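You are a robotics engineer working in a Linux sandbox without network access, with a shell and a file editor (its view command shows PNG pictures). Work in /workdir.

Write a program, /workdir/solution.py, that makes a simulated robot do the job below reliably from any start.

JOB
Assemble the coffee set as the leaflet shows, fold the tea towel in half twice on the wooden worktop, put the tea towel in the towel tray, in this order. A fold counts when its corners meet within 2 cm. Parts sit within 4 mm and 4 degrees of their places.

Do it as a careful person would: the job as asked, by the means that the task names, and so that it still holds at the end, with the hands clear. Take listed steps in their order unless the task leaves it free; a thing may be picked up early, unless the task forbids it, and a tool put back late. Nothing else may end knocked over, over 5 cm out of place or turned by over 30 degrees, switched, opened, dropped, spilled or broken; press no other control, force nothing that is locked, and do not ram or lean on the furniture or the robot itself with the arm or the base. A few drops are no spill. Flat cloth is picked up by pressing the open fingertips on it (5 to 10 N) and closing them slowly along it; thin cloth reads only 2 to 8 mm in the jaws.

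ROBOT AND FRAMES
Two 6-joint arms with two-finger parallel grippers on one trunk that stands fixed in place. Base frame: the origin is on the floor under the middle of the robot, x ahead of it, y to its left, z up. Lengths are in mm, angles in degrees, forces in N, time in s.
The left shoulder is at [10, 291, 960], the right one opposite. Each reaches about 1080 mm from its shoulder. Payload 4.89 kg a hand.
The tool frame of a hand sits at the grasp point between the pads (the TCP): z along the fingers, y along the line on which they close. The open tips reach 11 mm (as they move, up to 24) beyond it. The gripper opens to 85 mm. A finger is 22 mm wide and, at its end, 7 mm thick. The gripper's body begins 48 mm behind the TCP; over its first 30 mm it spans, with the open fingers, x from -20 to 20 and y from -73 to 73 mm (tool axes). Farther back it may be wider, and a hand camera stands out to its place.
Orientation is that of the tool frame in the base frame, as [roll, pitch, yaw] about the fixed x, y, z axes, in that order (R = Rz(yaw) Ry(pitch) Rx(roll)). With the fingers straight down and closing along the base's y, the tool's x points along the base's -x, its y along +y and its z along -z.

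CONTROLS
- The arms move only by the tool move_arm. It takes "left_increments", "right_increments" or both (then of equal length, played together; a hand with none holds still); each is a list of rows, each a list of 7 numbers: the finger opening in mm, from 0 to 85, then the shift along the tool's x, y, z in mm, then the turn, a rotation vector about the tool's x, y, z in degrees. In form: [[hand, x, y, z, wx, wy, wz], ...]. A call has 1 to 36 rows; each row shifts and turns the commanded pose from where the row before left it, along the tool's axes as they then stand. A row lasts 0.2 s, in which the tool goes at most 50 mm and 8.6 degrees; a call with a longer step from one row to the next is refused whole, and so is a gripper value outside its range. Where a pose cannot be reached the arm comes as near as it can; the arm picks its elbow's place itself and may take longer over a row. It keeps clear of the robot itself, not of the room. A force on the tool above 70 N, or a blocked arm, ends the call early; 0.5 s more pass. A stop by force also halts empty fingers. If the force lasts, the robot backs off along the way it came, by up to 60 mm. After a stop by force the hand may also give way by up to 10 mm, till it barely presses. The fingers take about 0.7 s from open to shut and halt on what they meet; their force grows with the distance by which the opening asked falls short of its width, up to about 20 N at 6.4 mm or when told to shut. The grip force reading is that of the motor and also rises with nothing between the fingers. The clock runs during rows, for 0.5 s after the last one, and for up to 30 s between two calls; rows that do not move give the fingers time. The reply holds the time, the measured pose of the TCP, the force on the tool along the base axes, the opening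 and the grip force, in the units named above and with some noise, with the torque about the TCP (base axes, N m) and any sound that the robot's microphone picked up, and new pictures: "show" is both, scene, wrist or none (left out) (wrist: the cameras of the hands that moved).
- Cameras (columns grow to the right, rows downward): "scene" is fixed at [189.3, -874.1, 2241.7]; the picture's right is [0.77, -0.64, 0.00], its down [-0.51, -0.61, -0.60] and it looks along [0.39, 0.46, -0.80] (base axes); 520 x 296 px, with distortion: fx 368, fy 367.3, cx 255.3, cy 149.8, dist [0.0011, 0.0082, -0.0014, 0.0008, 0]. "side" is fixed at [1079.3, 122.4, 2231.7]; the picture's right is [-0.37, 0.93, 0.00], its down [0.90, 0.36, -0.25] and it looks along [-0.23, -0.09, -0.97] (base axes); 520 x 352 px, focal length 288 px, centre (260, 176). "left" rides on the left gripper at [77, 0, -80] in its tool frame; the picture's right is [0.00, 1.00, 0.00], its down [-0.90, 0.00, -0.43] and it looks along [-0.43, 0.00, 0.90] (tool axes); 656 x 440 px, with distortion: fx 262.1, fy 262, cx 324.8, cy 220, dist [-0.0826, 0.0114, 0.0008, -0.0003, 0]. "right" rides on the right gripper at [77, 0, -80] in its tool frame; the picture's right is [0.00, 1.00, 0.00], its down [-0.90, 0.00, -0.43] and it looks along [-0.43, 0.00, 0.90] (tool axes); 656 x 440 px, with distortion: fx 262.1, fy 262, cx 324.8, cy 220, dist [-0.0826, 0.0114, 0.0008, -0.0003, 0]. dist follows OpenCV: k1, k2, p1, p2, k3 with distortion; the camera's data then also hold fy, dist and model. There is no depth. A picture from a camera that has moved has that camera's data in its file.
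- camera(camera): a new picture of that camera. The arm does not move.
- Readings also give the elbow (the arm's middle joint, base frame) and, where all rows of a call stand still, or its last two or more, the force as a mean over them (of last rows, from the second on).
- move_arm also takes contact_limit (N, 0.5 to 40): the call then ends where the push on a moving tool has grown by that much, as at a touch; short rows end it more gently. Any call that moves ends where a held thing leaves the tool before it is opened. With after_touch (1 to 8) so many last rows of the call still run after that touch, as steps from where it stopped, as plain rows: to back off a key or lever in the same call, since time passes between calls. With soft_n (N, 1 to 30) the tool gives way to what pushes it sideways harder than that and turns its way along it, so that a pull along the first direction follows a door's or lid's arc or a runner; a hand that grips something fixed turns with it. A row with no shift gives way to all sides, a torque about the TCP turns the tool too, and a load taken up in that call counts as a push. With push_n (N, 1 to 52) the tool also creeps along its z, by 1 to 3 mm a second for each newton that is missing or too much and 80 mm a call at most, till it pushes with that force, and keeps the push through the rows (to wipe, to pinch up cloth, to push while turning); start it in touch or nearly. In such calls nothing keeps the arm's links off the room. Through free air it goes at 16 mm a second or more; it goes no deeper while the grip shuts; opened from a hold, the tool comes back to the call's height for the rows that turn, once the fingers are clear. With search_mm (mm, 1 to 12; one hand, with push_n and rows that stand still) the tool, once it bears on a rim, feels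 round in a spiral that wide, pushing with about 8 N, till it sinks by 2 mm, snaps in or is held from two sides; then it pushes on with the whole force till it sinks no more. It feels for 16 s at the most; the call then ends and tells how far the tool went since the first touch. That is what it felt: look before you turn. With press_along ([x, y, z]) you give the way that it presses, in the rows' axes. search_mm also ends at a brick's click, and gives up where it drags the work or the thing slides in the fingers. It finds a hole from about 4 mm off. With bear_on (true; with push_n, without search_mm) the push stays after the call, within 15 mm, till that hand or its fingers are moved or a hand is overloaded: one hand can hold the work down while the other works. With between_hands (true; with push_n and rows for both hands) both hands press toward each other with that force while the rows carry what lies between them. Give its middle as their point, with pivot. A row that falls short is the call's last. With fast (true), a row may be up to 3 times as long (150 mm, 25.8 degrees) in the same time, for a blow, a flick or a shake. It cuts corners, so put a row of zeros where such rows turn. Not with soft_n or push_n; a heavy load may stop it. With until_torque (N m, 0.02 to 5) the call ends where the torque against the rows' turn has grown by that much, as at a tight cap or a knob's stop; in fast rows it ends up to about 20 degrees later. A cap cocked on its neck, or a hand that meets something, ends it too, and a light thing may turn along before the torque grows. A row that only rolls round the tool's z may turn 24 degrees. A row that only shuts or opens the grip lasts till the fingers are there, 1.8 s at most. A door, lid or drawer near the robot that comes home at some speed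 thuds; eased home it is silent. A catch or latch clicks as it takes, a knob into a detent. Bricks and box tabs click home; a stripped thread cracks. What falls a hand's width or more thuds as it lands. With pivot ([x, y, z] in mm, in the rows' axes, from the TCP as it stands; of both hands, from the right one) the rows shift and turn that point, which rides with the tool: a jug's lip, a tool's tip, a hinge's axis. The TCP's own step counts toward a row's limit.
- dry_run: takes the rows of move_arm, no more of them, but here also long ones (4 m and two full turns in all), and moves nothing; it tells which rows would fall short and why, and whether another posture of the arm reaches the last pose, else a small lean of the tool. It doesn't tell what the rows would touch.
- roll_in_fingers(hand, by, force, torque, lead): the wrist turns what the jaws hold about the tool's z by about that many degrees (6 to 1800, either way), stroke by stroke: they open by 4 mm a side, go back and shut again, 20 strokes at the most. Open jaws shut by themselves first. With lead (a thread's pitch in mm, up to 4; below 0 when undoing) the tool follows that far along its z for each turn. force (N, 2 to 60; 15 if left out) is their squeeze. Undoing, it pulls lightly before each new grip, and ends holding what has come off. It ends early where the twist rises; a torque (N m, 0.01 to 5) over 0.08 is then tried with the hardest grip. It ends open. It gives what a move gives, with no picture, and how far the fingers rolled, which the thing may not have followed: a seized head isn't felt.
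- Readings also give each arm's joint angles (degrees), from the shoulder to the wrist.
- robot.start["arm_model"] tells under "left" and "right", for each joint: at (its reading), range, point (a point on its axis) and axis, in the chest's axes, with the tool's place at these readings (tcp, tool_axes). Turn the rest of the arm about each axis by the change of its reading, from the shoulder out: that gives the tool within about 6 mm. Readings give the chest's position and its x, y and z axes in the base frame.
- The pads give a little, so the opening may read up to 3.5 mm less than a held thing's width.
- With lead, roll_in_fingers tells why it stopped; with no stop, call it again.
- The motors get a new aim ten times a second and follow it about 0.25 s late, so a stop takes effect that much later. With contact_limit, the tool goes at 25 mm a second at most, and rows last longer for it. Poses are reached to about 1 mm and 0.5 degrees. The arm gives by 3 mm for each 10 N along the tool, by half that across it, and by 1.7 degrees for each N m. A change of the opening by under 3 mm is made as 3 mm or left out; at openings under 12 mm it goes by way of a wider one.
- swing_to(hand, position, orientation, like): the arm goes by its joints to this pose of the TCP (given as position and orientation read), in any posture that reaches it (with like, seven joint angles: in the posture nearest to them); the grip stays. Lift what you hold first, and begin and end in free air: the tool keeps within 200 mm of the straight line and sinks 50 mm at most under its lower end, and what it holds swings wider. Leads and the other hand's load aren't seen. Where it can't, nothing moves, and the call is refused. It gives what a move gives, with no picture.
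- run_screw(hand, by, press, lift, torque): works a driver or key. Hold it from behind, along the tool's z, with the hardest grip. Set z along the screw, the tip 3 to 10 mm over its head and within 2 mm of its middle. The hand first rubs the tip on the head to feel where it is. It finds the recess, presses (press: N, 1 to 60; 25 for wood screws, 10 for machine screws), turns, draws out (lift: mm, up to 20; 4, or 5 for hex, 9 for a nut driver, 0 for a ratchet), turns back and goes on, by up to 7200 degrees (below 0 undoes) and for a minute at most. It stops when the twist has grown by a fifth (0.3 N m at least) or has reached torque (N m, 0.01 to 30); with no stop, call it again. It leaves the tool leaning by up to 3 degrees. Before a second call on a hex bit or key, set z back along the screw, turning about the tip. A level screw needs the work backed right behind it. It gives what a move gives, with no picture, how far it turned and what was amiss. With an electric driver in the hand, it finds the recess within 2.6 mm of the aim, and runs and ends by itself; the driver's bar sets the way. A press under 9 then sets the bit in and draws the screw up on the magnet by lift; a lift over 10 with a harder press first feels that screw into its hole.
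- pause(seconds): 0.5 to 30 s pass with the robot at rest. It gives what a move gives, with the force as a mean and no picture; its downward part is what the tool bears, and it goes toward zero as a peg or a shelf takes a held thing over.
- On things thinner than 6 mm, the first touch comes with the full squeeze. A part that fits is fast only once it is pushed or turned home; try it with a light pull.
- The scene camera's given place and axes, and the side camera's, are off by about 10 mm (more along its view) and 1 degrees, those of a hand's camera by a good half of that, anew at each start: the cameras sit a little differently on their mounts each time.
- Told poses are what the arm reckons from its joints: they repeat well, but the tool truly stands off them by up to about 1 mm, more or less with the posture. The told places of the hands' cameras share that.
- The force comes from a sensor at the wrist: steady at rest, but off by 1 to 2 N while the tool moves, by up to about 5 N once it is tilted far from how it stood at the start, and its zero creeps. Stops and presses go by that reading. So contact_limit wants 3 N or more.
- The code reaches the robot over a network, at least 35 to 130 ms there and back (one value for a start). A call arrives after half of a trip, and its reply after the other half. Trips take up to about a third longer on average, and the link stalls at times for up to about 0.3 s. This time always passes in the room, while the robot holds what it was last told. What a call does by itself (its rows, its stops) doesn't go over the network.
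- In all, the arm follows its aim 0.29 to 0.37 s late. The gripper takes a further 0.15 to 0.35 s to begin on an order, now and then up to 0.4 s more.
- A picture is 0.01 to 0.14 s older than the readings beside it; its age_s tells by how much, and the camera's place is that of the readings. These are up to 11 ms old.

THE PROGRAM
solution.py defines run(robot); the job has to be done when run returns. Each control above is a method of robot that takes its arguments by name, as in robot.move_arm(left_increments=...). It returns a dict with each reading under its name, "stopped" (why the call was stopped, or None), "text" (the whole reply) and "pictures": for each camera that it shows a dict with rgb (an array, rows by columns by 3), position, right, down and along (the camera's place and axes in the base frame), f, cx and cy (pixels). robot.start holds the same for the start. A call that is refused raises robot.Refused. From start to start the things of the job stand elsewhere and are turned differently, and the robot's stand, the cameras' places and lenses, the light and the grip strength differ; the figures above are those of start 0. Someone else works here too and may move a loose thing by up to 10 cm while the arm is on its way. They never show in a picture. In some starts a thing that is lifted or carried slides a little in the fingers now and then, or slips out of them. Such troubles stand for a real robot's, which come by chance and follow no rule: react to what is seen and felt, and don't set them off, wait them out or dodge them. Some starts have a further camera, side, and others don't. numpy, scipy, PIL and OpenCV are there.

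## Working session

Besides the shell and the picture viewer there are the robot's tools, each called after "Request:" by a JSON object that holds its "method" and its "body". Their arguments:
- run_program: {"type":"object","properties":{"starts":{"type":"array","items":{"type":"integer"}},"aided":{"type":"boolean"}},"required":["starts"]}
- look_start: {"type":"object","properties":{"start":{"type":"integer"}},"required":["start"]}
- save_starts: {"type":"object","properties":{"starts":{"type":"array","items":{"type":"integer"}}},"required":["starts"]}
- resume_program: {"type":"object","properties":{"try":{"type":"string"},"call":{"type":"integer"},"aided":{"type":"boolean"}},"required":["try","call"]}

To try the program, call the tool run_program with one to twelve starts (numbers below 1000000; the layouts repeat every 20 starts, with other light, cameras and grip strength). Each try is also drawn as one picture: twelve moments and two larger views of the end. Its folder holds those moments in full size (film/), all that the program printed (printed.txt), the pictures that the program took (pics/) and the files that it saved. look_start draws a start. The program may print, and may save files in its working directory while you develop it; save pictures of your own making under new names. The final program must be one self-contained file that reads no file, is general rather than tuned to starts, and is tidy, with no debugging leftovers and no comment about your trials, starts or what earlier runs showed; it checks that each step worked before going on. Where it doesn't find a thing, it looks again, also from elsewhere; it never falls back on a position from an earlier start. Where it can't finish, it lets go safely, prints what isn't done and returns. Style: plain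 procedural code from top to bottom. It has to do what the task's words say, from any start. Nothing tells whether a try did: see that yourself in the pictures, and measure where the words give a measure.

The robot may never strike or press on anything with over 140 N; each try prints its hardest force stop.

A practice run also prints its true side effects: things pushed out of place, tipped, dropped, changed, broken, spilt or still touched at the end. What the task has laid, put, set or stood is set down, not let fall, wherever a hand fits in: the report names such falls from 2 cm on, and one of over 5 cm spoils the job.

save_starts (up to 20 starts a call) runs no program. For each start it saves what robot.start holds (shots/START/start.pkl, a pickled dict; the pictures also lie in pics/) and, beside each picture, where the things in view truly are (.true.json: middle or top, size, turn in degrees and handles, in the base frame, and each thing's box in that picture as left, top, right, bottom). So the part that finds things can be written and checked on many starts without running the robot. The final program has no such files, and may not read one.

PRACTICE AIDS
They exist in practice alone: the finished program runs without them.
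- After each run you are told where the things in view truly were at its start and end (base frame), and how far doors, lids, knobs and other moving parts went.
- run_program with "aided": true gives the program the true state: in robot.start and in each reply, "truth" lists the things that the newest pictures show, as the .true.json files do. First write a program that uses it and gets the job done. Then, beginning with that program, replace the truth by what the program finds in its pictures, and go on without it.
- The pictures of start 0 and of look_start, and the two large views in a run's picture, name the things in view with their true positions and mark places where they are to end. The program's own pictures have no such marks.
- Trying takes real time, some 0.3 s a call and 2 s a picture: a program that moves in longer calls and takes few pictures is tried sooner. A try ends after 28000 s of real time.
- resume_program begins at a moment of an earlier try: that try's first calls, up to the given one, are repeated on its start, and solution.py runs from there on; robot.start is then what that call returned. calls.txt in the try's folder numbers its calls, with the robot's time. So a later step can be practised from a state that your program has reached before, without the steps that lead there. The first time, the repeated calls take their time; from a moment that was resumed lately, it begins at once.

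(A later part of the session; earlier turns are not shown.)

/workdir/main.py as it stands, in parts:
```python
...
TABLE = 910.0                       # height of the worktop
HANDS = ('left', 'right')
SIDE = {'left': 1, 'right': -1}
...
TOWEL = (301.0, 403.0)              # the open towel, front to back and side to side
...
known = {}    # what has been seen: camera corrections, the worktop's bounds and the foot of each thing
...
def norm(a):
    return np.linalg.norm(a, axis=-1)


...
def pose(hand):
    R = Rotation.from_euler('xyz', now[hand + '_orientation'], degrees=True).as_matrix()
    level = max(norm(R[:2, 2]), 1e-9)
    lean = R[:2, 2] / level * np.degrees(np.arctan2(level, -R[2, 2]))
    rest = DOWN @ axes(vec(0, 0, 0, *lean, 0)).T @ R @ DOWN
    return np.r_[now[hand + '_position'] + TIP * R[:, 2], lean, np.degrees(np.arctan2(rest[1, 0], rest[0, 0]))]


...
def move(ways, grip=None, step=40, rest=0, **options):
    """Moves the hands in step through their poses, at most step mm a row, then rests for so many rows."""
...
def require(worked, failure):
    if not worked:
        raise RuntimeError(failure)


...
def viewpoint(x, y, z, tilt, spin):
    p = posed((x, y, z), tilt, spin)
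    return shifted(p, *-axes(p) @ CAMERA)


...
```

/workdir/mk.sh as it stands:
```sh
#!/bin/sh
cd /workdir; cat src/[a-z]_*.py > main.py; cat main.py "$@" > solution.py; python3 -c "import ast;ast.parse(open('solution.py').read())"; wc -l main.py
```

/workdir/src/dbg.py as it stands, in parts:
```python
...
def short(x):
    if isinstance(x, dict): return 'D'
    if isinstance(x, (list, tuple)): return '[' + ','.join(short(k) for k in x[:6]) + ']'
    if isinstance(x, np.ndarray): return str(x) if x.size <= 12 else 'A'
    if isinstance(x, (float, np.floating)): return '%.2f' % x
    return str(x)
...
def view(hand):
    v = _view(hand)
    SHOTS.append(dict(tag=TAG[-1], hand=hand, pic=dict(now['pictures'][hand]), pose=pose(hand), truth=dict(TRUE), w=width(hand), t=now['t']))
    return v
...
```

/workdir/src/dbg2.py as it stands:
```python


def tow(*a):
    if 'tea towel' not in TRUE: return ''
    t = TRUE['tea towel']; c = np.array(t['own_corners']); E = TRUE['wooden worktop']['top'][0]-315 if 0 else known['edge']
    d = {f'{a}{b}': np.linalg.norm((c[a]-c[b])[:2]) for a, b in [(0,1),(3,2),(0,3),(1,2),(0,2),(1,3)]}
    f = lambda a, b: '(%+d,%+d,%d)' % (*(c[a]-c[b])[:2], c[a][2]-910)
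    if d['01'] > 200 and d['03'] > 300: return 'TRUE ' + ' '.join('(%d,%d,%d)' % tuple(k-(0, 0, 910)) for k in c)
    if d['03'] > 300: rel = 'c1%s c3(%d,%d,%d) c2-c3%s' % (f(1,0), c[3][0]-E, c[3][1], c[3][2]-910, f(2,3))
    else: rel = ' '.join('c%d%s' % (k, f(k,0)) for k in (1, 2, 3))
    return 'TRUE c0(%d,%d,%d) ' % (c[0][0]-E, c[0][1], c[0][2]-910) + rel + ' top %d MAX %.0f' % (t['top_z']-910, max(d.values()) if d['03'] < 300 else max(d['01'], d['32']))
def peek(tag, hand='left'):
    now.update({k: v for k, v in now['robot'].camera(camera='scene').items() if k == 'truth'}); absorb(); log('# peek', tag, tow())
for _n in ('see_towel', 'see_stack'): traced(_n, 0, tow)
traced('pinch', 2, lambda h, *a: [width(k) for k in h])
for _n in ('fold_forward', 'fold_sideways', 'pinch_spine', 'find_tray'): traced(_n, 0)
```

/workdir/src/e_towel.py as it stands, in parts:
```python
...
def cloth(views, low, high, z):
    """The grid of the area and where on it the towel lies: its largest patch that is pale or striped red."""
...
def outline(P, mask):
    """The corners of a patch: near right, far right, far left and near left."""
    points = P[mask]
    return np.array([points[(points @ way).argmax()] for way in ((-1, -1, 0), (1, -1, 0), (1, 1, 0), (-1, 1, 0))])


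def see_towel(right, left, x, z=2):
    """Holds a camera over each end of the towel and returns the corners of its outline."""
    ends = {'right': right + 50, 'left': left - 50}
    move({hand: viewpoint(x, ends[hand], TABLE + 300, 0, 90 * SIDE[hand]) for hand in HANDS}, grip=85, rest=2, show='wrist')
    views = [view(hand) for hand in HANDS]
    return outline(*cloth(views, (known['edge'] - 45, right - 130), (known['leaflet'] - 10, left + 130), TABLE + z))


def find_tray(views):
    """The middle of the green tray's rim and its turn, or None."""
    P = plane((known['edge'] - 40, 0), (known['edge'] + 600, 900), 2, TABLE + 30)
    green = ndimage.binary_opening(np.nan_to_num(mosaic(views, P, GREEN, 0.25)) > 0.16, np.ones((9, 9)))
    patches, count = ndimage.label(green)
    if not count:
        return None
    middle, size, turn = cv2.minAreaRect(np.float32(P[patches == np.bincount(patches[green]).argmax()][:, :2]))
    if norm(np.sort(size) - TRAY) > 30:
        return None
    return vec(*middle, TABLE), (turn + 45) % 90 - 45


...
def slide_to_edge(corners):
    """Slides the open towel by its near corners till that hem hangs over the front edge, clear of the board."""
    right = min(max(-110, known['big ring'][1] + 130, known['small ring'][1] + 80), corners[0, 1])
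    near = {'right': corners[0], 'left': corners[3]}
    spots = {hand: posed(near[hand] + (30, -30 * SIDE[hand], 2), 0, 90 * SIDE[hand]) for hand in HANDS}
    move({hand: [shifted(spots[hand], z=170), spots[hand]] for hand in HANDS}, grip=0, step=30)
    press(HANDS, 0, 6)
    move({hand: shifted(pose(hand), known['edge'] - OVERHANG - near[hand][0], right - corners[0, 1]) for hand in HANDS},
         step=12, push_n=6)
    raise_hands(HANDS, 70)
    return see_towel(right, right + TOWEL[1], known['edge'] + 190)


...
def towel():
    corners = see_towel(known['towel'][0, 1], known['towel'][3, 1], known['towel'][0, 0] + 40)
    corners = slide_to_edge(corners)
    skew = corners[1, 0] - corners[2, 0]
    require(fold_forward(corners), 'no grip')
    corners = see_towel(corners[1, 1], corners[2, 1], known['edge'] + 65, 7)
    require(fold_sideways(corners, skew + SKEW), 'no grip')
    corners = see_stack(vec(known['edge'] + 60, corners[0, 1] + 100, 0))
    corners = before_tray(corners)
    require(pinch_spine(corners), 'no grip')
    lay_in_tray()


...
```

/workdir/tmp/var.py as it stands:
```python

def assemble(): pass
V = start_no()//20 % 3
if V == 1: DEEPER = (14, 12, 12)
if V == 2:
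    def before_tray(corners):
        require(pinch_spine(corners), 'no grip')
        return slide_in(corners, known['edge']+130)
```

View /workdir/tmp/m.png

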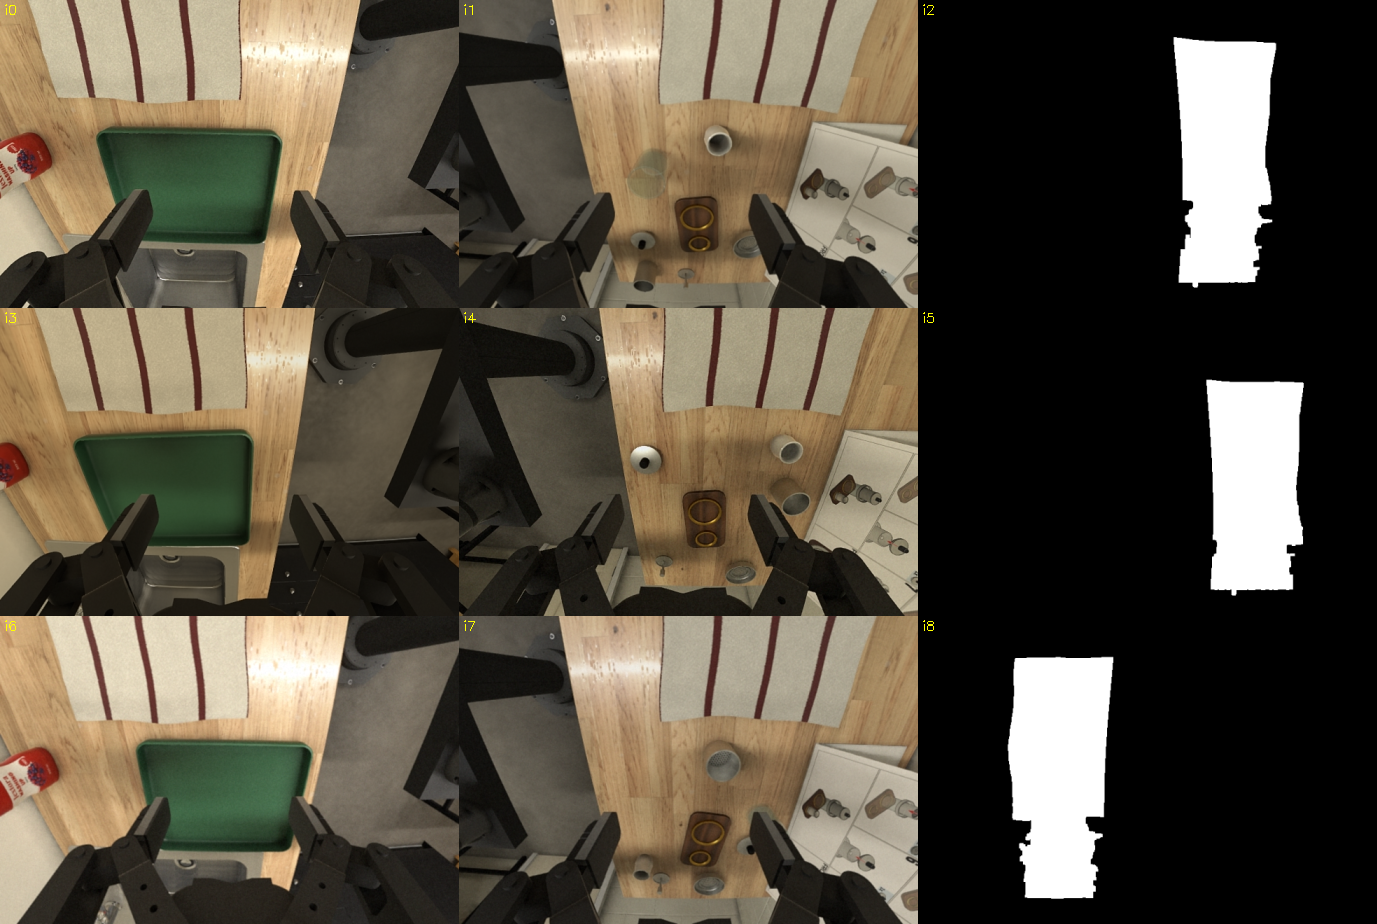

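```bash
cd /workdir; python3 - <<'EOF'
import re
s=open('src/e_towel.py').read()
a=s.index('def see_towel'); b=s.index('def find_tray')
s=s[:a]+'''def sides(corners):
    """The lengths of an outline's right, far, left and near side."""
    return norm(np.roll(corners, -1, 0) - corners)


def see_towel(x, y, z):
    """Holds both cameras over the towel's near hem, which lies about x and y, and returns the corners of its outline."""
    goals = {hand: viewpoint(x + 45, y + 160 * SIDE[hand], TABLE + 310, 0, 0) for hand in HANDS}
    move({hand: [np.r_[pose(hand)[:2], max(pose(hand)[2], TABLE + 100), pose(hand)[3:]], goals[hand]] for hand in HANDS},
         grip=85, rest=2, show='wrist')
    views = [view(hand) for hand in HANDS]
    return outline(*cloth(views, (known['edge'] - 45, y - 330), (known['leaflet'] - 10, y + 330), TABLE + z))


'''+s[b:]
s=s.replace("return see_towel(right, right + TOWEL[1], known['edge'] + 190)","return see_towel(known['edge'], right + TOWEL[1] / 2, 2)")
s=s.replace("""    corners = see_towel(known['towel'][0, 1], known['towel'][3, 1], known['towel'][0, 0] + 40)
    corners = slide_to_edge(corners)
""","""    corners = see_towel(*known['towel'][[0, 3], :2].mean(0), 2)
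    require(abs(sides(corners)[3] - TOWEL[1]) < 15, 'size 0')
    corners = slide_to_edge(corners)
    require(abs(sides(corners)[1] - TOWEL[1]) < 15, 'size 1')
""")
s=s.replace("""    corners = see_towel(corners[1, 1], corners[2, 1], known['edge'] + 65, 7)
""","""    corners = see_towel(known['edge'], corners[:, 1].mean(), 7)
    require(abs(sides(corners)[1] - TOWEL[1]) < 25, 'size 2')
""")
open('src/e_towel.py','w').write(s)
s=open('src/dbg.py').read()
s=s.replace("if isinstance(x, np.ndarray): return str(x) if x.size <= 12 else 'A'","if isinstance(x, np.ndarray): return (str(x) if x.shape != (4, 3) else ' '.join('(%d,%d)' % tuple(k[:2]) for k in x)) if x.size <= 12 else 'A'")
open('src/dbg.py','w').write(s)
EOF
./mk.sh src/dbg.py src/dbg2.py tmp/var.py
```

```text
866 main.py
```

Request:
{"method": "run_program", "body": {"starts": [0,22,46,15], "aided": true}}

```text
start 0: the program ran to its end; ended at 34 s after 8 calls; force stops 0; side effects: none; picture: runs/023_start0/film.png
truly, at the start (base frame, mm): serving board middle [790.0, -372.0, 916.0], turned -84.0 degrees; tasting glass middle [705.0, -215.0, 945.0], turned 51.0 degrees; filter saucer middle [912.0, -424.0, 919.0], turned -157.0 degrees; filter chamber middle [664.0, -522.0, 936.0], turned 176.0 degrees; filter press middle [765.0, -549.0, 930.0], turned -149.0 degrees; filter lid middle [666.0, -414.0, 923.0], turned 2.0 degrees; milk pot middle [814.0, -162.0, 932.0], turned -63.0 degrees; tea towel middle [883.0, 91.0, 911.0], its own corners [[720.0, -110.0, 911.0], [1021.0, -120.0, 911.0], [1039.0, 283.0, 911.0], [738.0, 292.0, 911.0]], 100% lying open; wooden worktop top [890.0, -9.0, 910.0], turned -90.0 degrees; towel tray top [823.0, 460.0, 914.0], turned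 -91.0 degrees
truly, at the end (base frame, mm): serving board middle [790.0, -372.0, 916.0], turned -84.0 degrees; tasting glass middle [705.0, -215.0, 945.0], turned 51.0 degrees; filter saucer middle [912.0, -424.0, 919.0], turned -157.0 degrees; filter chamber middle [664.0, -522.0, 936.0], turned 176.0 degrees; filter press middle [765.0, -549.0, 930.0], turned -149.0 degrees; filter lid middle [666.0, -414.0, 923.0], turned 2.0 degrees; milk pot middle [814.0, -162.0, 932.0], turned -63.0 degrees; tea towel middle [883.0, 91.0, 911.0], its own corners [[720.0, -110.0, 911.0], [1021.0, -120.0, 911.0], [1039.0, 283.0, 911.0], [738.0, 292.0, 911.0]], 100% lying open; wooden worktop top [890.0, -9.0, 910.0], turned -90.0 degrees; towel tray top [823.0, 460.0, 914.0], turned -91.0 degrees; towel tray middle [823.0, 460.0, 925.0], turned -91.0 degrees; washing-up liquid middle [1120.0, 380.0, 1022.0], turned -90.0 degrees; top sink unit drawer middle [822.0, -154.0, 777.0], slid to 0.0 (shut 0.0, open 475.0); coffee set leaflet middle [1074.0, -345.0, 1043.0], turned -90.0 degrees
truly, parts that move: top sink unit drawer slides from 0 (shut) to 475 (open) mm: 0 at the start, 0 to 0 on the way, 0 at the end

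start 22: the program ran to its end; ended at 138 s after 44 calls; force stops 0; side effects: none; picture: runs/023_start22/film.png
truly, at the start (base frame, mm): serving board middle [737.0, -395.0, 916.0], turned -85.0 degrees; tasting glass middle [905.0, -456.0, 945.0], turned 89.0 degrees; filter saucer middle [837.0, -570.0, 919.0], turned -160.0 degrees; filter chamber middle [891.0, -311.0, 936.0], turned -90.0 degrees; filter press middle [638.0, -535.0, 930.0], turned -180.0 degrees; filter lid middle [624.0, -246.0, 923.0], turned 11.0 degrees; milk pot middle [862.0, -215.0, 932.0], turned -155.0 degrees; tea towel middle [817.0, 44.0, 911.0], its own corners [[659.0, -161.0, 911.0], [961.0, -163.0, 911.0], [968.0, 240.0, 911.0], [667.0, 241.0, 911.0]], 100% lying open; wooden worktop top [890.0, -59.0, 910.0], turned -90.0 degrees; towel tray top [803.0, 401.0, 914.0], turned -89.0 degrees
truly, at the end (base frame, mm): serving board middle [737.0, -395.0, 916.0], turned -85.0 degrees; tasting glass middle [905.0, -456.0, 945.0], turned 89.0 degrees; filter saucer middle [837.0, -570.0, 919.0], turned -160.0 degrees; filter chamber middle [891.0, -311.0, 936.0], turned -90.0 degrees; filter press middle [638.0, -535.0, 930.0], turned -180.0 degrees; filter lid middle [624.0, -246.0, 923.0], turned 11.0 degrees; milk pot middle [862.0, -215.0, 932.0], turned -155.0 degrees; tea towel middle [778.0, 403.0, 923.0], its own corners [[660.0, 320.0, 918.0], [809.0, 280.0, 945.0], [816.0, 298.0, 942.0], [676.0, 318.0, 918.0]], 34% lying open; wooden worktop top [890.0, -59.0, 910.0], turned -90.0 degrees; towel tray top [803.0, 403.0, 914.0], turned -89.0 degrees; towel tray middle [803.0, 403.0, 925.0], turned -89.0 degrees; washing-up liquid middle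 [1120.0, 330.0, 1022.0], turned -90.0 degrees
truly, parts that move: top sink unit drawer slides from 0 (shut) to 475 (open) mm: 0 at the start, 0 to 0 on the way, 0 at the end; tap spout turns from 0 (shut) to 60 (open) degrees: 0 at the start, 0 to 0 on the way, 0 at the end; second sink unit drawer slides from 0 (shut) to 475 (open) mm: 0 at the start, 0 to 0 on the way, 0 at the end; third sink unit drawer slides from 0 (shut) to 475 (open) mm: 0 at the start, 0 to 0 on the way, 0 at the end

start 46: the program ran to its end; ended at 148 s after 49 calls; force stops 0; side effects: none; picture: runs/023_start46/film.png
truly, at the start (base frame, mm): serving board middle [795.0, -364.0, 916.0], turned -99.0 degrees; tasting glass middle [906.0, -289.0, 945.0], turned -164.0 degrees; filter saucer middle [816.0, -512.0, 919.0], turned 9.0 degrees; filter chamber middle [808.0, -159.0, 936.0], turned 131.0 degrees; filter press middle [692.0, -501.0, 931.0], turned 27.0 degrees; filter lid middle [898.0, -374.0, 923.0], turned -174.0 degrees; milk pot middle [658.0, -427.0, 932.0], turned -5.0 degrees; tea towel middle [870.0, 101.0, 911.0], its own corners [[712.0, -104.0, 911.0], [1013.0, -107.0, 911.0], [1022.0, 296.0, 911.0], [721.0, 298.0, 911.0]], 100% lying open; wooden worktop top [890.0, -9.0, 910.0], turned -90.0 degrees; towel tray top [762.0, 459.0, 914.0], turned -91.0 degrees
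truly, at the end (base frame, mm): serving board middle [795.0, -364.0, 916.0], turned -99.0 degrees; tasting glass middle [906.0, -289.0, 945.0], turned -164.0 degrees; filter saucer middle [816.0, -512.0, 919.0], turned 9.0 degrees; filter chamber middle [808.0, -159.0, 936.0], turned 131.0 degrees; filter press middle [692.0, -501.0, 931.0], turned 27.0 degrees; filter lid middle [898.0, -374.0, 923.0], turned -174.0 degrees; milk pot middle [658.0, -427.0, 932.0], turned -5.0 degrees; tea towel middle [750.0, 473.0, 921.0], its own corners [[617.0, 356.0, 921.0], [884.0, 381.0, 916.0], [880.0, 399.0, 930.0], [628.0, 369.0, 919.0]], 41% lying open; wooden worktop top [890.0, -9.0, 910.0], turned -90.0 degrees; towel tray top [762.0, 459.0, 914.0], turned -91.0 degrees; towel tray middle [762.0, 459.0, 925.0], turned -91.0 degrees; washing-up liquid middle [1120.0, 380.0, 1022.0], turned -90.0 degrees
truly, parts that move: top sink unit drawer slides from 0 (shut) to 475 (open) mm: 0 at the start, 0 to 0 on the way, 0 at the end; second sink unit drawer slides from 0 (shut) to 475 (open) mm: 0 at the start, 0 to 0 on the way, 0 at the end; third sink unit drawer slides from 0 (shut) to 475 (open) mm: 0 at the start, 0 to 0 on the way, 0 at the end

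start 15: the program ran to its end; ended at 48 s after 13 calls; force stops 0; side effects: none; picture: runs/023_start15/film.png
truly, at the start (base frame, mm): serving board middle [884.0, -240.0, 916.0], turned 105.0 degrees; tasting glass middle [661.0, -336.0, 945.0], turned 40.0 degrees; filter saucer middle [879.0, -547.0, 919.0], turned -64.0 degrees; filter chamber middle [902.0, -427.0, 936.0], turned -100.0 degrees; filter press middle [779.0, -416.0, 930.0], turned -161.0 degrees; filter lid middle [757.0, -214.0, 923.0], turned 54.0 degrees; milk pot middle [671.0, -425.0, 932.0], turned 17.0 degrees; tea towel middle [870.0, 101.0, 911.0], its own corners [[712.0, -104.0, 911.0], [1013.0, -107.0, 911.0], [1022.0, 296.0, 911.0], [721.0, 298.0, 911.0]], 100% lying open; wooden worktop top [890.0, -9.0, 910.0], turned -90.0 degrees; towel tray top [777.0, 450.0, 914.0], turned -93.0 degrees; towel tray middle [777.0, 450.0, 925.0], turned -93.0 degrees
truly, at the end (base frame, mm): serving board middle [884.0, -240.0, 916.0], turned 105.0 degrees; tasting glass middle [661.0, -336.0, 945.0], turned 40.0 degrees; filter saucer middle [879.0, -547.0, 919.0], turned -64.0 degrees; filter chamber middle [902.0, -427.0, 936.0], turned -100.0 degrees; filter press middle [779.0, -416.0, 930.0], turned -161.0 degrees; filter lid middle [757.0, -214.0, 923.0], turned 54.0 degrees; milk pot middle [671.0, -425.0, 932.0], turned 17.0 degrees; tea towel middle [737.0, 146.0, 911.0], its own corners [[652.0, -97.0, 911.0], [939.0, -3.0, 911.0], [811.0, 284.0, 912.0], [558.0, 286.0, 874.0]], 96% lying open; wooden worktop top [890.0, -9.0, 910.0], turned -90.0 degrees; towel tray top [777.0, 450.0, 914.0], turned -93.0 degrees; towel tray middle [777.0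, 450.0, 925.0], turned -93.0 degrees; top sink unit drawer middle [822.0, -154.0, 777.0], slid to 0.0 (shut 0.0, open 475.0)
truly, parts that move: top sink unit drawer slides from 0 (shut) to 475 (open) mm: 0 at the start, 0 to 0 on the way, 0 at the end; second sink unit drawer slides from 0 (shut) to 475 (open) mm: 0 at the start, 0 to 0 on the way, 0 at the end
```

```bash
cd /workdir; for d in runs/023_*; do echo == $d; grep -v -E "find_|survey|calib" $d/log.txt | cut -c1-330; done
```

```text
== runs/023_start0
  34.2   play see_towel  False None ('left', '[ 819.3  269.6 1118.7    0.1    0.     0.1]', 'to', '[ 852.   251.5 1116.     0.     0.     0. ]', 'F', [0.0, 0.5, 0.1], 'w', 85.3) ('right', '[ 808.8 -104.3 1113.8    0.2   -0.2   -0. ]', 'to', '[ 852.   -68.5 1116.     0.     0.     0. ]', 'F', [-0.3, 0.0, 0.5], 'w', 85.3)
  34.2 # see_towel -> (642,-121) (966,-110) (966,285) (738,291) cpu 0.2 TRUE (720,-110,1) (1021,-120,1) (1039,283,1) (738,292,1)
  34.2 # PRINT Not done: size 0
  34.2 # over
== runs/023_start15
  33.3   play see_towel  False None ('left', '[ 804.1  276.7 1119.1    0.     0.1   -0. ]', 'to', '[ 839.   258.5 1116.     0.     0.     0. ]', 'F', [-0.1, 0.4, -0.2], 'w', 85.2) ('right', '[ 803.1  -91.7 1114.8    0.4    0.2    0.3]', 'to', '[ 839.   -61.5 1116.     0.     0.     0. ]', 'F', [0.5, -0.1, 0.5], 'w', 85.2)
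  33.3 # see_towel -> (644,-110) (970,-100) (970,296) (722,297) cpu 0.2 TRUE (712,-104,1) (1013,-107,1) (1022,296,1) (721,298,1)
  48.4 # see_towel -> (651,-92) (933,-3) (844,346) (572,299) cpu 0.2 TRUE (652,-97,1) (939,-3,1) (811,284,2) (558,286,-36)
  48.4 # PRINT Not done: size 1
  48.4 # over
== runs/023_start22
  34.7 # see_towel -> (664,-158) (960,-158) (966,238) (670,239) cpu 0.2 TRUE (659,-161,1) (961,-163,1) (968,240,1) (667,241,1)
  48.8 # see_towel -> (570,-151) (842,-154) (840,245) (572,239) cpu 0.2 TRUE (560,-161,-26) (844,-157,1) (843,246,1) (556,240,-25)
  62.6 # pinch [left,right] 36 -> True cpu 0.0 [5.1, 1.9]
  64.0   play fold_forward  False stopped in row 4 (left hand): the held thing left the tool; the commanded pose is now the measured one ('left', '[822.2 229.2 961.4  -0.   -0.   90. ]', 'to', '[578.3 227.7 924.6   0.    0.   90. ]', 'F', [-0.3, 0.2, -1.4], 'w', 0.0) ('right', '[ 822.9 -138.1  961.3   -0.4    0.2  -89.8]', 'to',
  67.3 # fold_forward -> True cpu 0.1 
  71.0 # see_towel -> (564,-156) (843,-162) (853,232) (564,235) cpu 0.2 TRUE (559,-161,-16) (843,-164,2) (856,236,5) (562,241,0)
  81.4   play fold_sideways  True None ('right', '[571.  222.3 913.4  72.2   0.3  90.4]', 'to', '[571.  221.8 913.   72.    0.   90. ]', 'F', [-2.4, 2.8, 4.0], 'w', 46.1)
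  92.0 # pinch [left] 30 -> True cpu 0.0 [2.9]
 110.5 # fold_sideways -> True cpu 0.1 
 115.0 # see_stack -> (569,-156) (805,-172) (805,23) (577,38) cpu 0.1 TRUE c0(-19,-156,-17) c1(+284,-26,2) c2(+291,-8,20) c3(+11,-3,4) top 20 MAX 291
 121.6 # pinch [left] 44 -> True cpu 0.0 [2.4]
 121.6 # pinch_spine -> True cpu 0.0 
 137.9 # see_stack -> (669,293) (815,268) (822,502) (668,511) cpu 0.1 TRUE c0(85,320,8) c1(+149,-40,35) c2(+156,-22,32) c3(+16,-2,8) top 35 MAX 158
 137.9 # over
== runs/023_start46
  33.4   play see_towel  False None ('left', '[ 806.4  278.1 1121.7    0.2    0.3    0.2]', 'to', '[ 841.5  258.5 1116.     0.     0.     0. ]', 'F', [-0.2, 0.6, 1.4], 'w', 85.2) ('right', '[ 803.1  -93.3 1114.     0.    -0.     0. ]', 'to', '[ 841.5  -61.5 1116.     0.     0.     0. ]', 'F', [-0.4, 0.3, 0.0], 'w', 85.2)
  33.4 # see_towel -> (715,-101) (967,-99) (966,297) (724,298) cpu 0.2 TRUE (712,-104,1) (1013,-107,1) (1022,296,1) (721,298,1)
  48.7 # see_towel -> (569,-103) (843,-105) (840,293) (571,287) cpu 0.2 TRUE (561,-113,-26) (845,-108,1) (843,295,1) (557,289,-26)
  62.7 # pinch [left,right] 36 -> True cpu 0.0 [5.3, 2.5]
  64.2   play fold_forward  False stopped in row 5 (left hand): the held thing left the tool; the commanded pose is now the measured one ('left', '[817.2 278.  968.    0.   -0.4  90.2]', 'to', '[578.3 275.6 924.6   0.    0.   90. ]', 'F', [-0.2, 0.4, 0.3], 'w', 0.0) ('right', '[820.  -89.9 968.3  -0.1   0.  -90.2]', 'to', '[581.
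  67.4 # fold_forward -> True cpu 0.1 
  71.0 # see_towel -> (568,-98) (843,-116) (853,280) (564,284) cpu 0.2 TRUE (558,-113,-15) (844,-117,2) (857,284,4) (563,289,0)
  81.3   play fold_sideways  True None ('right', '[571.8 270.  913.3  71.8   0.2  89.9]', 'to', '[571. 270. 913.  72.   0.  90.]', 'F', [-2.2, -1.1, 1.0], 'w', 46.5)
  90.2 # pinch [left] 30 -> True cpu 0.0 [2.5]
 108.3 # fold_sideways -> True cpu 0.1 
 112.5 # see_stack -> (562,-102) (805,-115) (803,80) (572,88) cpu 0.1 TRUE c0(-19,-109,-15) c1(+286,-15,2) c2(+284,+4,20) c3(+10,+2,4) top 20 MAX 286
 120.5 # pinch [left] 44 -> True cpu 0.0 [2.8]
 120.5 # pinch_spine -> True cpu 0.0 
 129.1 # see_stack -> (604,105) (841,78) (874,276) (600,309) cpu 0.0 TRUE c0(-20,116,-7) c1(+289,-40,2) c2(+287,-21,19) c3(+16,+3,4) top 20 MAX 292
 135.7 # pinch [left] 44 -> True cpu 0.0 [2.8]
 135.7 # pinch_spine -> True cpu 0.0 
 148.2 # see_stack -> (644,349) (881,381) (903,487) (641,576) cpu 0.0 TRUE c0(42,356,11) c1(+267,+25,6) c2(+263,+43,20) c3(+11,+13,9) top 34 MAX 268
 148.2 # over
```

```bash
cd /workdir; cat runs/023_start22/calls.txt | cut -c1-200 | sed -n 8,24p; ls runs/023_start22/film runs/023_start22/pics; grep -n "pinch\|fold1" runs/01[5-7]_start*/printed.txt | head -40 | cut -c1-260
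```

```text
8 34.7 s move_arm
9 39.2 s move_arm
10 40.7 s move_arm
11 43.5 s move_arm
12 45.0 s move_arm
13 48.8 s move_arm
14 52.7 s move_arm
15 54.1 s move_arm
16 62.6 s move_arm
17 64.0 s move_arm
18 65.4 s move_arm
19 67.3 s move_arm
20 71.0 s move_arm
21 77.3 s move_arm
22 78.9 s move_arm
23 81.4 s move_arm
24 83.3 s move_arm
runs/023_start22/film:
00_0s.png
01_14s.png
02_29s.png
03_41s.png
04_54s.png
05_71s.png
06_77s.png
07_89s.png
08_106s.png
09_122s.png
10_129s.png
11_138s.png

runs/023_start22/pics:
000_left.json
000_left.png
000_right.json
000_right.png
000_scene.json
000_scene.png
000_side.json
000_side.png
001_left.json
001_left.png
001_right.json
001_right.png
002_left.json
002_left.png
002_right.json
002_right.png
004_left.json
004_left.png
004_right.json
004_right.png
005_left.json
005_left.png
005_right.json
005_right.png
007_left.json
007_left.png
007_right.json
007_right.png
011_left.json
011_left.png
011_right.json
011_right.png
018_left.json
018_left.png
018_right.json
018_right.png
028_left.json
028_left.png
028_right.json
028_right.png
050_left.json
050_left.png
061_left.json
061_left.png
```

View /workdir/runs/023_start22/film.png

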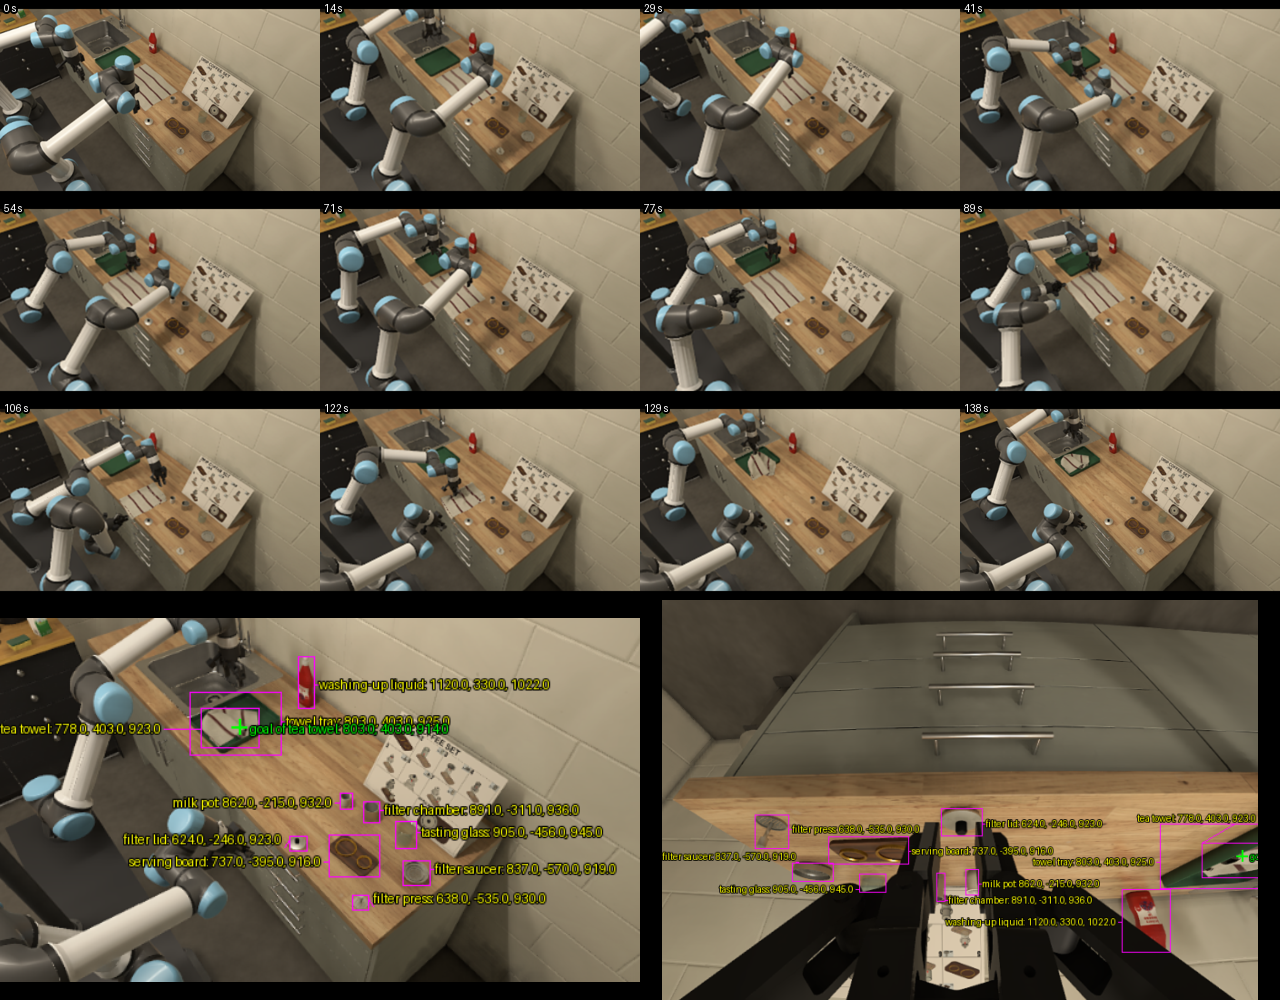

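```bash
cd /workdir; ls runs | sed 's/_.*//' | sort | uniq -c | tr '\n' ' '; grep -l "pinch1" runs/*/printed.txt | tail -30 | head -3; for f in $(grep -l "pinch1" runs/*/printed.txt | tail -24); do echo $f; grep -B3 "pinch1" $f | cut -c1-250 | tail -3;  grep -i "left the tool" $f | cut -c1-200; done 2>/dev/null | head -90
```

```text
      1 002       1 003       4 004       8 005       8 006       8 007      12 008      12 009      10 010      10 011       8 012       8 013       6 014       6 015       8 016      12 017       1 018      12 019      12 020      12 021      12 022       4 023 
```

```bash
cd /workdir; ls runs/017_start* | head -20; for f in runs/01[5-7]_start*/; do echo $f; grep -h -B3 "pinch1" $f/*.txt | cut -c1-250 | tail -3;  grep -hi "left the tool" $f/*.txt | cut -c1-200; done 2>/dev/null | head -90
```

```text
runs/017_start106:
calls.txt
film
film.png
log.txt
pics
printed.txt
solution.py

runs/017_start123:
calls.txt
film
film.png
log.txt
pics
printed.txt
solution.py

runs/017_start143:
calls.txt
runs/015_start106/
pinch t 25.2 left [842.9, 281.1, 934.6] [179.9, 0.3, -90.0] F [0.4, -0.9, 7.7] w 2.0 25.0
pinch t 25.2 right [846.5, -89.2, 936.6] [179.7, -0.3, 90.2] F [-1.8, 0.3, 8.1] w 2.0 25.1
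# pinch1 c0(-26,-112,-2) c1(+281,+8,1) c3(-30,291,0) c2-c3(+282,+5,1) top 10 max 282
stopped: stopped in row 4 (left hand): the held thing left the tool; the commanded pose is now the measured one
runs/015_start26/
pinch t 20.6 left [849.3, 282.5, 935.2] [-179.7, 0.1, -90.3] F [-1.2, 0.4, 8.8] w 1.9 35.5
pinch t 20.6 right [852.2, -87.7, 935.1] [179.8, -0.1, 89.5] F [-1.2, 1.4, 6.8] w 1.9 36.0
# pinch1 c0(-20,-111,1) c1(+281,+8,2) c3(-24,291,1) c2-c3(+282,+6,1) top 11 max 282
runs/015_start46/
pinch t 19.2 left [854.6, 281.8, 935.9] [-179.9, -0.1, -89.8] F [-0.9, 1.1, 8.0] w 1.9 27.7
pinch t 19.2 right [857.6, -89.5, 935.5] [179.6, 0.3, 89.8] F [-0.6, 0.6, 9.0] w 1.9 27.5
# pinch1 c0(-15,-112,1) c1(+281,+8,1) c3(-19,291,1) c2-c3(+282,+5,1) top 11 max 282
runs/015_start6/
pinch t 24.8 left [854.7, 283.2, 935.6] [180.0, 0.1, -90.0] F [-1.1, -0.6, 7.6] w 2.5 22.3
pinch t 24.8 right [857.9, -88.4, 935.9] [179.8, -0.1, 90.0] F [-0.2, -0.4, 7.9] w 2.9 3.6
# pinch1 c0(-15,-111,1) c1(+282,+8,1) c3(-19,291,1) c2-c3(+282,+6,1) top 11 max 282
runs/015_start66/
pinch t 20.9 left [854.6, 282.9, 935.2] [-179.6, -0.2, -89.9] F [-1.5, 0.3, 8.7] w 1.9 24.9
pinch t 20.9 right [858.0, -88.5, 935.4] [179.4, 0.3, 89.9] F [0.3, 0.8, 7.3] w 2.4 24.4
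# pinch1 c0(-15,-111,1) c1(+281,+8,1) c3(-18,291,1) c2-c3(+281,+6,1) top 10 max 281
runs/015_start86/
pinch t 19.9 left [850.4, 280.1, 934.1] [-179.7, 0.2, -90.0] F [-1.1, -0.2, 8.6] w 1.9 34.4
pinch t 19.9 right [850.6, -91.0, 934.7] [-179.8, 0.0, 89.6] F [-1.8, 0.9, 8.7] w 1.9 34.9
# pinch1 c0(-22,-111,0) c1(+281,+5,1) c3(-23,291,1) c2-c3(+282,+3,1) top 11 max 282
runs/016_start106/
pinch t 26.8 left [835.8, 280.9, 934.5] [-179.7, 0.5, -90.0] F [-1.3, 0.3, 8.0] w 2.3 11.2
pinch t 26.8 right [836.5, -91.0, 936.5] [179.8, 0.3, 89.6] F [-0.4, 0.1, 8.5] w 2.3 25.9
# pinch1 c0(-15,-112,-11) c1(+277,+7,1) c3(-18,291,-7) c2-c3(+280,+3,1) top 11 max 280
runs/016_start126/
pinch t 20.6 left [840.5, 281.2, 935.6] [179.9, 0.1, -89.6] F [-0.5, 0.9, 8.6] w 2.2 30.8
pinch t 20.6 right [844.1, -89.9, 935.5] [-180.0, 0.2, 90.0] F [-0.9, 1.5, 8.8] w 2.2 30.9
# pinch1 c0(-11,-113,-3) c1(+280,+8,1) c3(-15,290,-2) c2-c3(+281,+5,1) top 10 max 281
runs/016_start146/
pinch t 25.9 left [837.8, 280.7, 935.9] [-179.3, 0.1, -90.0] F [0.0, 0.4, 8.2] w 2.0 38.2
pinch t 25.9 right [840.6, -90.1, 935.5] [179.8, -0.2, 89.9] F [-0.2, 0.2, 8.7] w 2.0 38.0
# pinch1 c0(-14,-112,-5) c1(+280,+8,1) c3(-17,290,-5) c2-c3(+281,+5,1) top 11 max 281
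runs/016_start26/
pinch t 26.1 left [834.9, 282.6, 935.3] [-179.7, 0.1, -90.0] F [-1.1, 0.5, 7.1] w 1.9 35.7
pinch t 26.1 right [839.5, -88.0, 935.0] [179.5, 0.0, 89.7] F [0.4, 0.2, 7.2] w 1.9 36.0
# pinch1 c0(-14,-112,-7) c1(+279,+9,1) c3(-19,290,-8) c2-c3(+280,+7,1) top 11 max 280
stopped: stopped in row 4 (left hand): the held thing left the tool; the commanded pose is now the measured one
runs/016_start46/
pinch t 21.5 left [841.9, 282.2, 935.6] [180.0, -0.1, -90.0] F [-0.1, -0.1, 8.3] w 1.9 27.8
pinch t 21.5 right [844.0, -88.9, 935.4] [179.8, 0.5, 90.2] F [0.0, 0.5, 6.9] w 1.9 27.5
# pinch1 c0(-11,-112,-3) c1(+280,+8,1) c3(-14,291,-1) c2-c3(+281,+4,1) top 11 max 281
runs/016_start6/
pinch t 21.2 left [841.0, 282.1, 935.6] [-179.6, -0.1, -90.3] F [-1.5, 0.5, 9.3] w 2.5 22.6
pinch t 21.2 right [844.2, -88.5, 935.9] [179.7, 0.1, 90.4] F [0.5, 0.1, 7.1] w 2.5 23.1
# pinch1 c0(-11,-112,-3) c1(+280,+8,1) c3(-14,290,-1) c2-c3(+281,+6,1) top 11 max 281
runs/016_start66/
pinch t 21.8 left [844.9, 281.5, 935.0] [-179.8, 0.1, -89.9] F [-1.0, 0.2, 8.5] w 2.4 24.2
pinch t 21.8 right [848.3, -89.0, 935.3] [179.8, 0.2, 89.9] F [0.3, 0.3, 7.0] w 1.9 24.4
# pinch1 c0(-8,-112,-2) c1(+281,+9,1) c3(-11,291,1) c2-c3(+282,+5,1) top 11 max 282
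runs/016_start86/
pinch t 20.7 left [837.0, 279.8, 934.1] [180.0, 0.2, -90.1] F [-0.3, -0.2, 9.0] w 1.9 34.8
pinch t 20.7 right [835.9, -91.4, 934.8] [179.9, 0.4, 90.1] F [0.3, 0.2, 7.3] w 1.9 34.6
# pinch1 c0(-16,-111,-10) c1(+278,+5,2) c3(-17,291,-7) c2-c3(+280,+3,1) top 11 max 280
runs/017_start106/
pinch t 22.1 left [840.6, 282.7, 934.6] [-179.4, 0.2, -89.8] F [-0.2, 0.1, 8.2] w 2.0 25.8
pinch t 22.1 right [843.8, -88.5, 936.4] [180.0, 0.0, 89.8] F [-1.0, 0.1, 8.8] w 2.0 25.1
# pinch1 c0(-11,-111,-3) c1(+280,+8,1) c3(-15,292,-1) c2-c3(+282,+5,1) top 11 max 282
runs/017_start123/
pinch t 22.1 left [843.6, 280.8, 935.5] [-179.8, 0.2, -90.1] F [-0.7, 0.5, 8.8] w 1.9 42.4
pinch t 22.1 right [841.6, -65.3, 958.0] [178.8, 0.0, 90.3] F [1.0, 2.7, 8.0] w 0.0 33.6
# pinch1 c0(-16,-98,-23) c1(+288,-8,1) c3(-12,304,0) c2-c3(+281,-9,1) top 10 max 288
runs/017_start143/
pinch t 23.2 left [842.7, 282.4, 936.4] [-179.8, 0.2, -89.9] F [-0.6, -0.1, 6.7] w 2.0 39.1
pinch t 23.2 right [841.4, -64.3, 959.7] [179.0, 0.3, 90.3] F [0.9, 2.3, 8.2] w 0.0 30.7
# pinch1 c0(-16,-98,-23) c1(+288,-6,1) c3(-13,304,-1) c2-c3(+281,-7,1) top 9 max 288
runs/017_start163/
pinch t 22.5 left [843.7, 282.1, 936.1] [-179.4, 0.2, -90.4] F [-0.8, -0.1, 8.8] w 2.0 41.5
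pinch t 22.5 right [842.1, -64.3, 959.3] [179.2, 0.2, 90.2] F [0.9, 2.6, 7.9] w 0.0 32.3
# pinch1 c0(-17,-97,-22) c1(+290,-7,1) c3(-12,305,0) c2-c3(+282,-9,1) top 10 max 290
runs/017_start183/
pinch t 22.4 left [843.4, 280.9, 935.6] [-179.6, 0.1, -89.9] F [-0.1, -0.2, 9.0] w 2.0 26.9
pinch t 22.4 right [842.3, -65.9, 957.1] [179.6, 0.1, 90.4] F [0.1, 2.5, 7.1] w 0.0 22.0
# pinch1 c0(-16,-97,-23) c1(+288,-8,1) c3(-12,305,0) c2-c3(+281,-9,2) top 9 max 288
runs/017_start203/
pinch t 22.4 left [844.9, 280.2, 935.2] [-180.0, 0.1, -90.0] F [-0.8, -0.1, 7.5] w 1.9 32.2
pinch t 22.4 right [842.9, -64.2, 960.7] [179.6, 0.5, 90.2] F [1.2, 1.9, 8.1] w 0.0 24.1
# pinch1 c0(-16,-97,-22) c1(+288,-9,1) c3(-11,304,0) c2-c3(+282,-9,1) top 10 max 288
runs/017_start223/
pinch t 26.4 left [843.4, 281.3, 935.1] [-179.8, -0.1, -89.9] F [0.2, -0.2, 7.0] w 2.9 7.5
pinch t 26.4 right [842.2, -64.9, 960.7] [179.3, 0.2, 90.1] F [0.6, 2.3, 8.0] w 0.0 26.0
# pinch1 c0(-16,-97,-22) c1(+289,-7,1) c3(-12,304,0) c2-c3(+282,-8,2) top 9 max 289
runs/017_start26/
pinch t 30.5 left [840.9, 282.1, 935.3] [-179.9, 0.1, -89.9] F [0.0, 0.1, 9.1] w 1.9 35.9
pinch t 30.5 right [844.0, -89.0, 935.0] [179.8, 0.1, 90.0] F [-2.0, 1.4, 8.5] w 1.9 35.3
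# pinch1 c0(-11,-112,-3) c1(+281,+8,1) c3(-15,290,-1) c2-c3(+281,+6,1) top 11 max 281
```

```bash
cd /workdir; cut -c1-220 runs/016_start26/log.txt | sed -n 1,16p; cut -c1-220 runs/015_start106/log.txt | sed -n 1,16p;  grep -l "left the tool" runs/*/log.txt runs/*/printed.txt | tr '\n' ' '; grep -h "left the tool" runs/*/log.txt | cut -c1-140
```

```text
# variant 1 20 70 22 180 0 130 0
# start c0(137,-104,1) c1(+301,-3,1) c3(146,298,1) c2-c3(+301,-2,1) top 3 max 301
drag t 10.4 left [569.6, 262.4, 933.7] [179.7, 0.0, -90.4] F [-1.4, 0.0, 5.1] w 0.0 26.8
drag t 10.4 right [572.6, -80.6, 935.0] [179.7, 0.0, 90.1] F [1.4, 0.9, 4.9] w 0.0 28.6
# drag c0(-12,-111,-28) c1(+281,+7,1) c3(-16,290,-32) c2-c3(+280,+9,1) top 3 max 281
pinch t 26.1 left [834.9, 282.6, 935.3] [-179.7, 0.1, -90.0] F [-1.1, 0.5, 7.1] w 1.9 35.7
pinch t 26.1 right [839.5, -88.0, 935.0] [179.5, 0.0, 89.7] F [0.4, 0.2, 7.2] w 1.9 36.0
# pinch1 c0(-14,-112,-7) c1(+279,+9,1) c3(-19,290,-8) c2-c3(+280,+7,1) top 11 max 280
# fold1 c0(-13,-112,-9) c1(-4,+6,4) c3(-16,289,-14) c2-c3(-8,+2,-2) top 15 max 8
in t 46.2 right [549.1, 275.8, 921.2] [-110.0, 0.1, -89.6] F [-8.2, -0.9, 0.8] w 46.1 0.0
pinch t 49.5 right [549.1, 275.8, 921.6] [-110.0, 0.1, -89.5] F [-7.7, -1.0, 0.7] w 4.1 35.3
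# face c0(-13,-112,-10) c1(-5,+7,2) c3(-7,289,4) c2-c3(-14,-2,9) top 15 max 14
pinch t 61.3 left [691.9, 276.3, 935.9] [-179.6, 0.3, 89.6] F [-8.1, -0.9, 8.1] w 7.2 6.3
# spine c0(-13,-111,-12) c1(-6,+7,1) c3(-4,289,4) c2-c3(-14,-2,9) top 15 max 14
stopped: stopped in row 4 (left hand): the held thing left the tool; the commanded pose is now the measured one
down t 62.9 left [693.0, 267.1, 969.2] [179.5, 0.0, 107.3] F [0.2, -0.2, -0.2] w 0.0 19.0
# variant 5 30 70 22 90
# start c0(120,-104,1) c1(+301,-3,1) c3(129,298,1) c2-c3(+301,-2,1) top 3 max 301
drag t 11.9 left [578.6, 261.5, 934.3] [-179.8, -0.1, -90.0] F [1.4, 0.1, 6.2] w 0.0 20.4
drag t 11.9 right [578.8, -80.0, 935.8] [179.9, 0.0, 89.7] F [0.6, 0.2, 7.1] w 0.0 20.6
# drag c0(-31,-111,-22) c1(+289,+5,1) c3(-35,290,-21) c2-c3(+290,+7,1) top 3 max 290
pinch t 25.2 left [842.9, 281.1, 934.6] [179.9, 0.3, -90.0] F [0.4, -0.9, 7.7] w 2.0 25.0
pinch t 25.2 right [846.5, -89.2, 936.6] [179.7, -0.3, 90.2] F [-1.8, 0.3, 8.1] w 2.0 25.1
# pinch1 c0(-26,-112,-2) c1(+281,+8,1) c3(-30,291,0) c2-c3(+282,+5,1) top 10 max 282
# fold1 c0(-28,-111,-2) c1(+4,+6,12) c3(-29,291,0) c2-c3(+2,+3,12) top 16 max 7
pre t 40.7 left [711.4, 277.8, 1041.3] [-180.0, -0.2, 90.2] F [-0.6, -0.2, 0.1] w 46.1 0.0
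pre t 40.7 right [496.9, 127.7, 1011.1] [-110.0, 0.0, -90.3] F [-2.3, -1.2, 3.0] w 46.1 0.0
pre t 42.1 right [524.5, 276.5, 936.9] [-110.2, -0.5, -90.1] F [-2.8, -0.9, 3.1] w 46.1 0.1
stopped: stopped in row 5 (right hand): the force on the tool changed by as much as was asked; the commanded pose now lies on the row's line, as far along as the tool got
in t 44.8 right [564.3, 277.1, 924.2] [-110.0, 0.1, -89.9] F [-3.9, -1.0, 3.5] w 46.1 0.0
pinch t 48.1 right [554.8, 277.7, 920.2] [-110.7, 0.1, -89.9] F [-28.0, -7.1, -6.7] w 2.3 25.9
# face c0(-27,-111,-1) c1(+3,+6,11) c3(-31,291,6) c2-c3(-8,+2,9) top 16 max 8
runs/005_start115/log.txt runs/008_start186/log.txt runs/008_start86/log.txt runs/015_start106/log.txt runs/016_start26/log.txt runs/020_start39/log.txt runs/021_start49/log.txt runs/023_start22/log.txt runs/023_start46/log.txt stopped: stopped in row 8 (left hand): the held thing left the tool; the commanded pose is now the measured one
stopped: stopped in row 9 (left hand): the held thing left the tool; the commanded pose is now the measured one
stopped: stopped in row 8 (left hand): the held thing left the tool; the commanded pose is now the measured one
stopped: stopped in row 4 (left hand): the held thing left the tool; the commanded pose is now the measured one
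stopped: stopped in row 4 (left hand): the held thing left the tool; the commanded pose is now the measured one
stopped: stopped in row 11 (right hand): the held thing left the tool; the commanded pose is now the measured one
 120.2   play set_down filter lid False stopped in row 11 (right hand): the held thing left the tool; the commanded pose is now the measured
  64.0   play fold_forward  False stopped in row 4 (left hand): the held thing left the tool; the commanded pose is now the measured one ('l
  64.2   play fold_forward  False stopped in row 5 (left hand): the held thing left the tool; the commanded pose is now the measured one ('l
```

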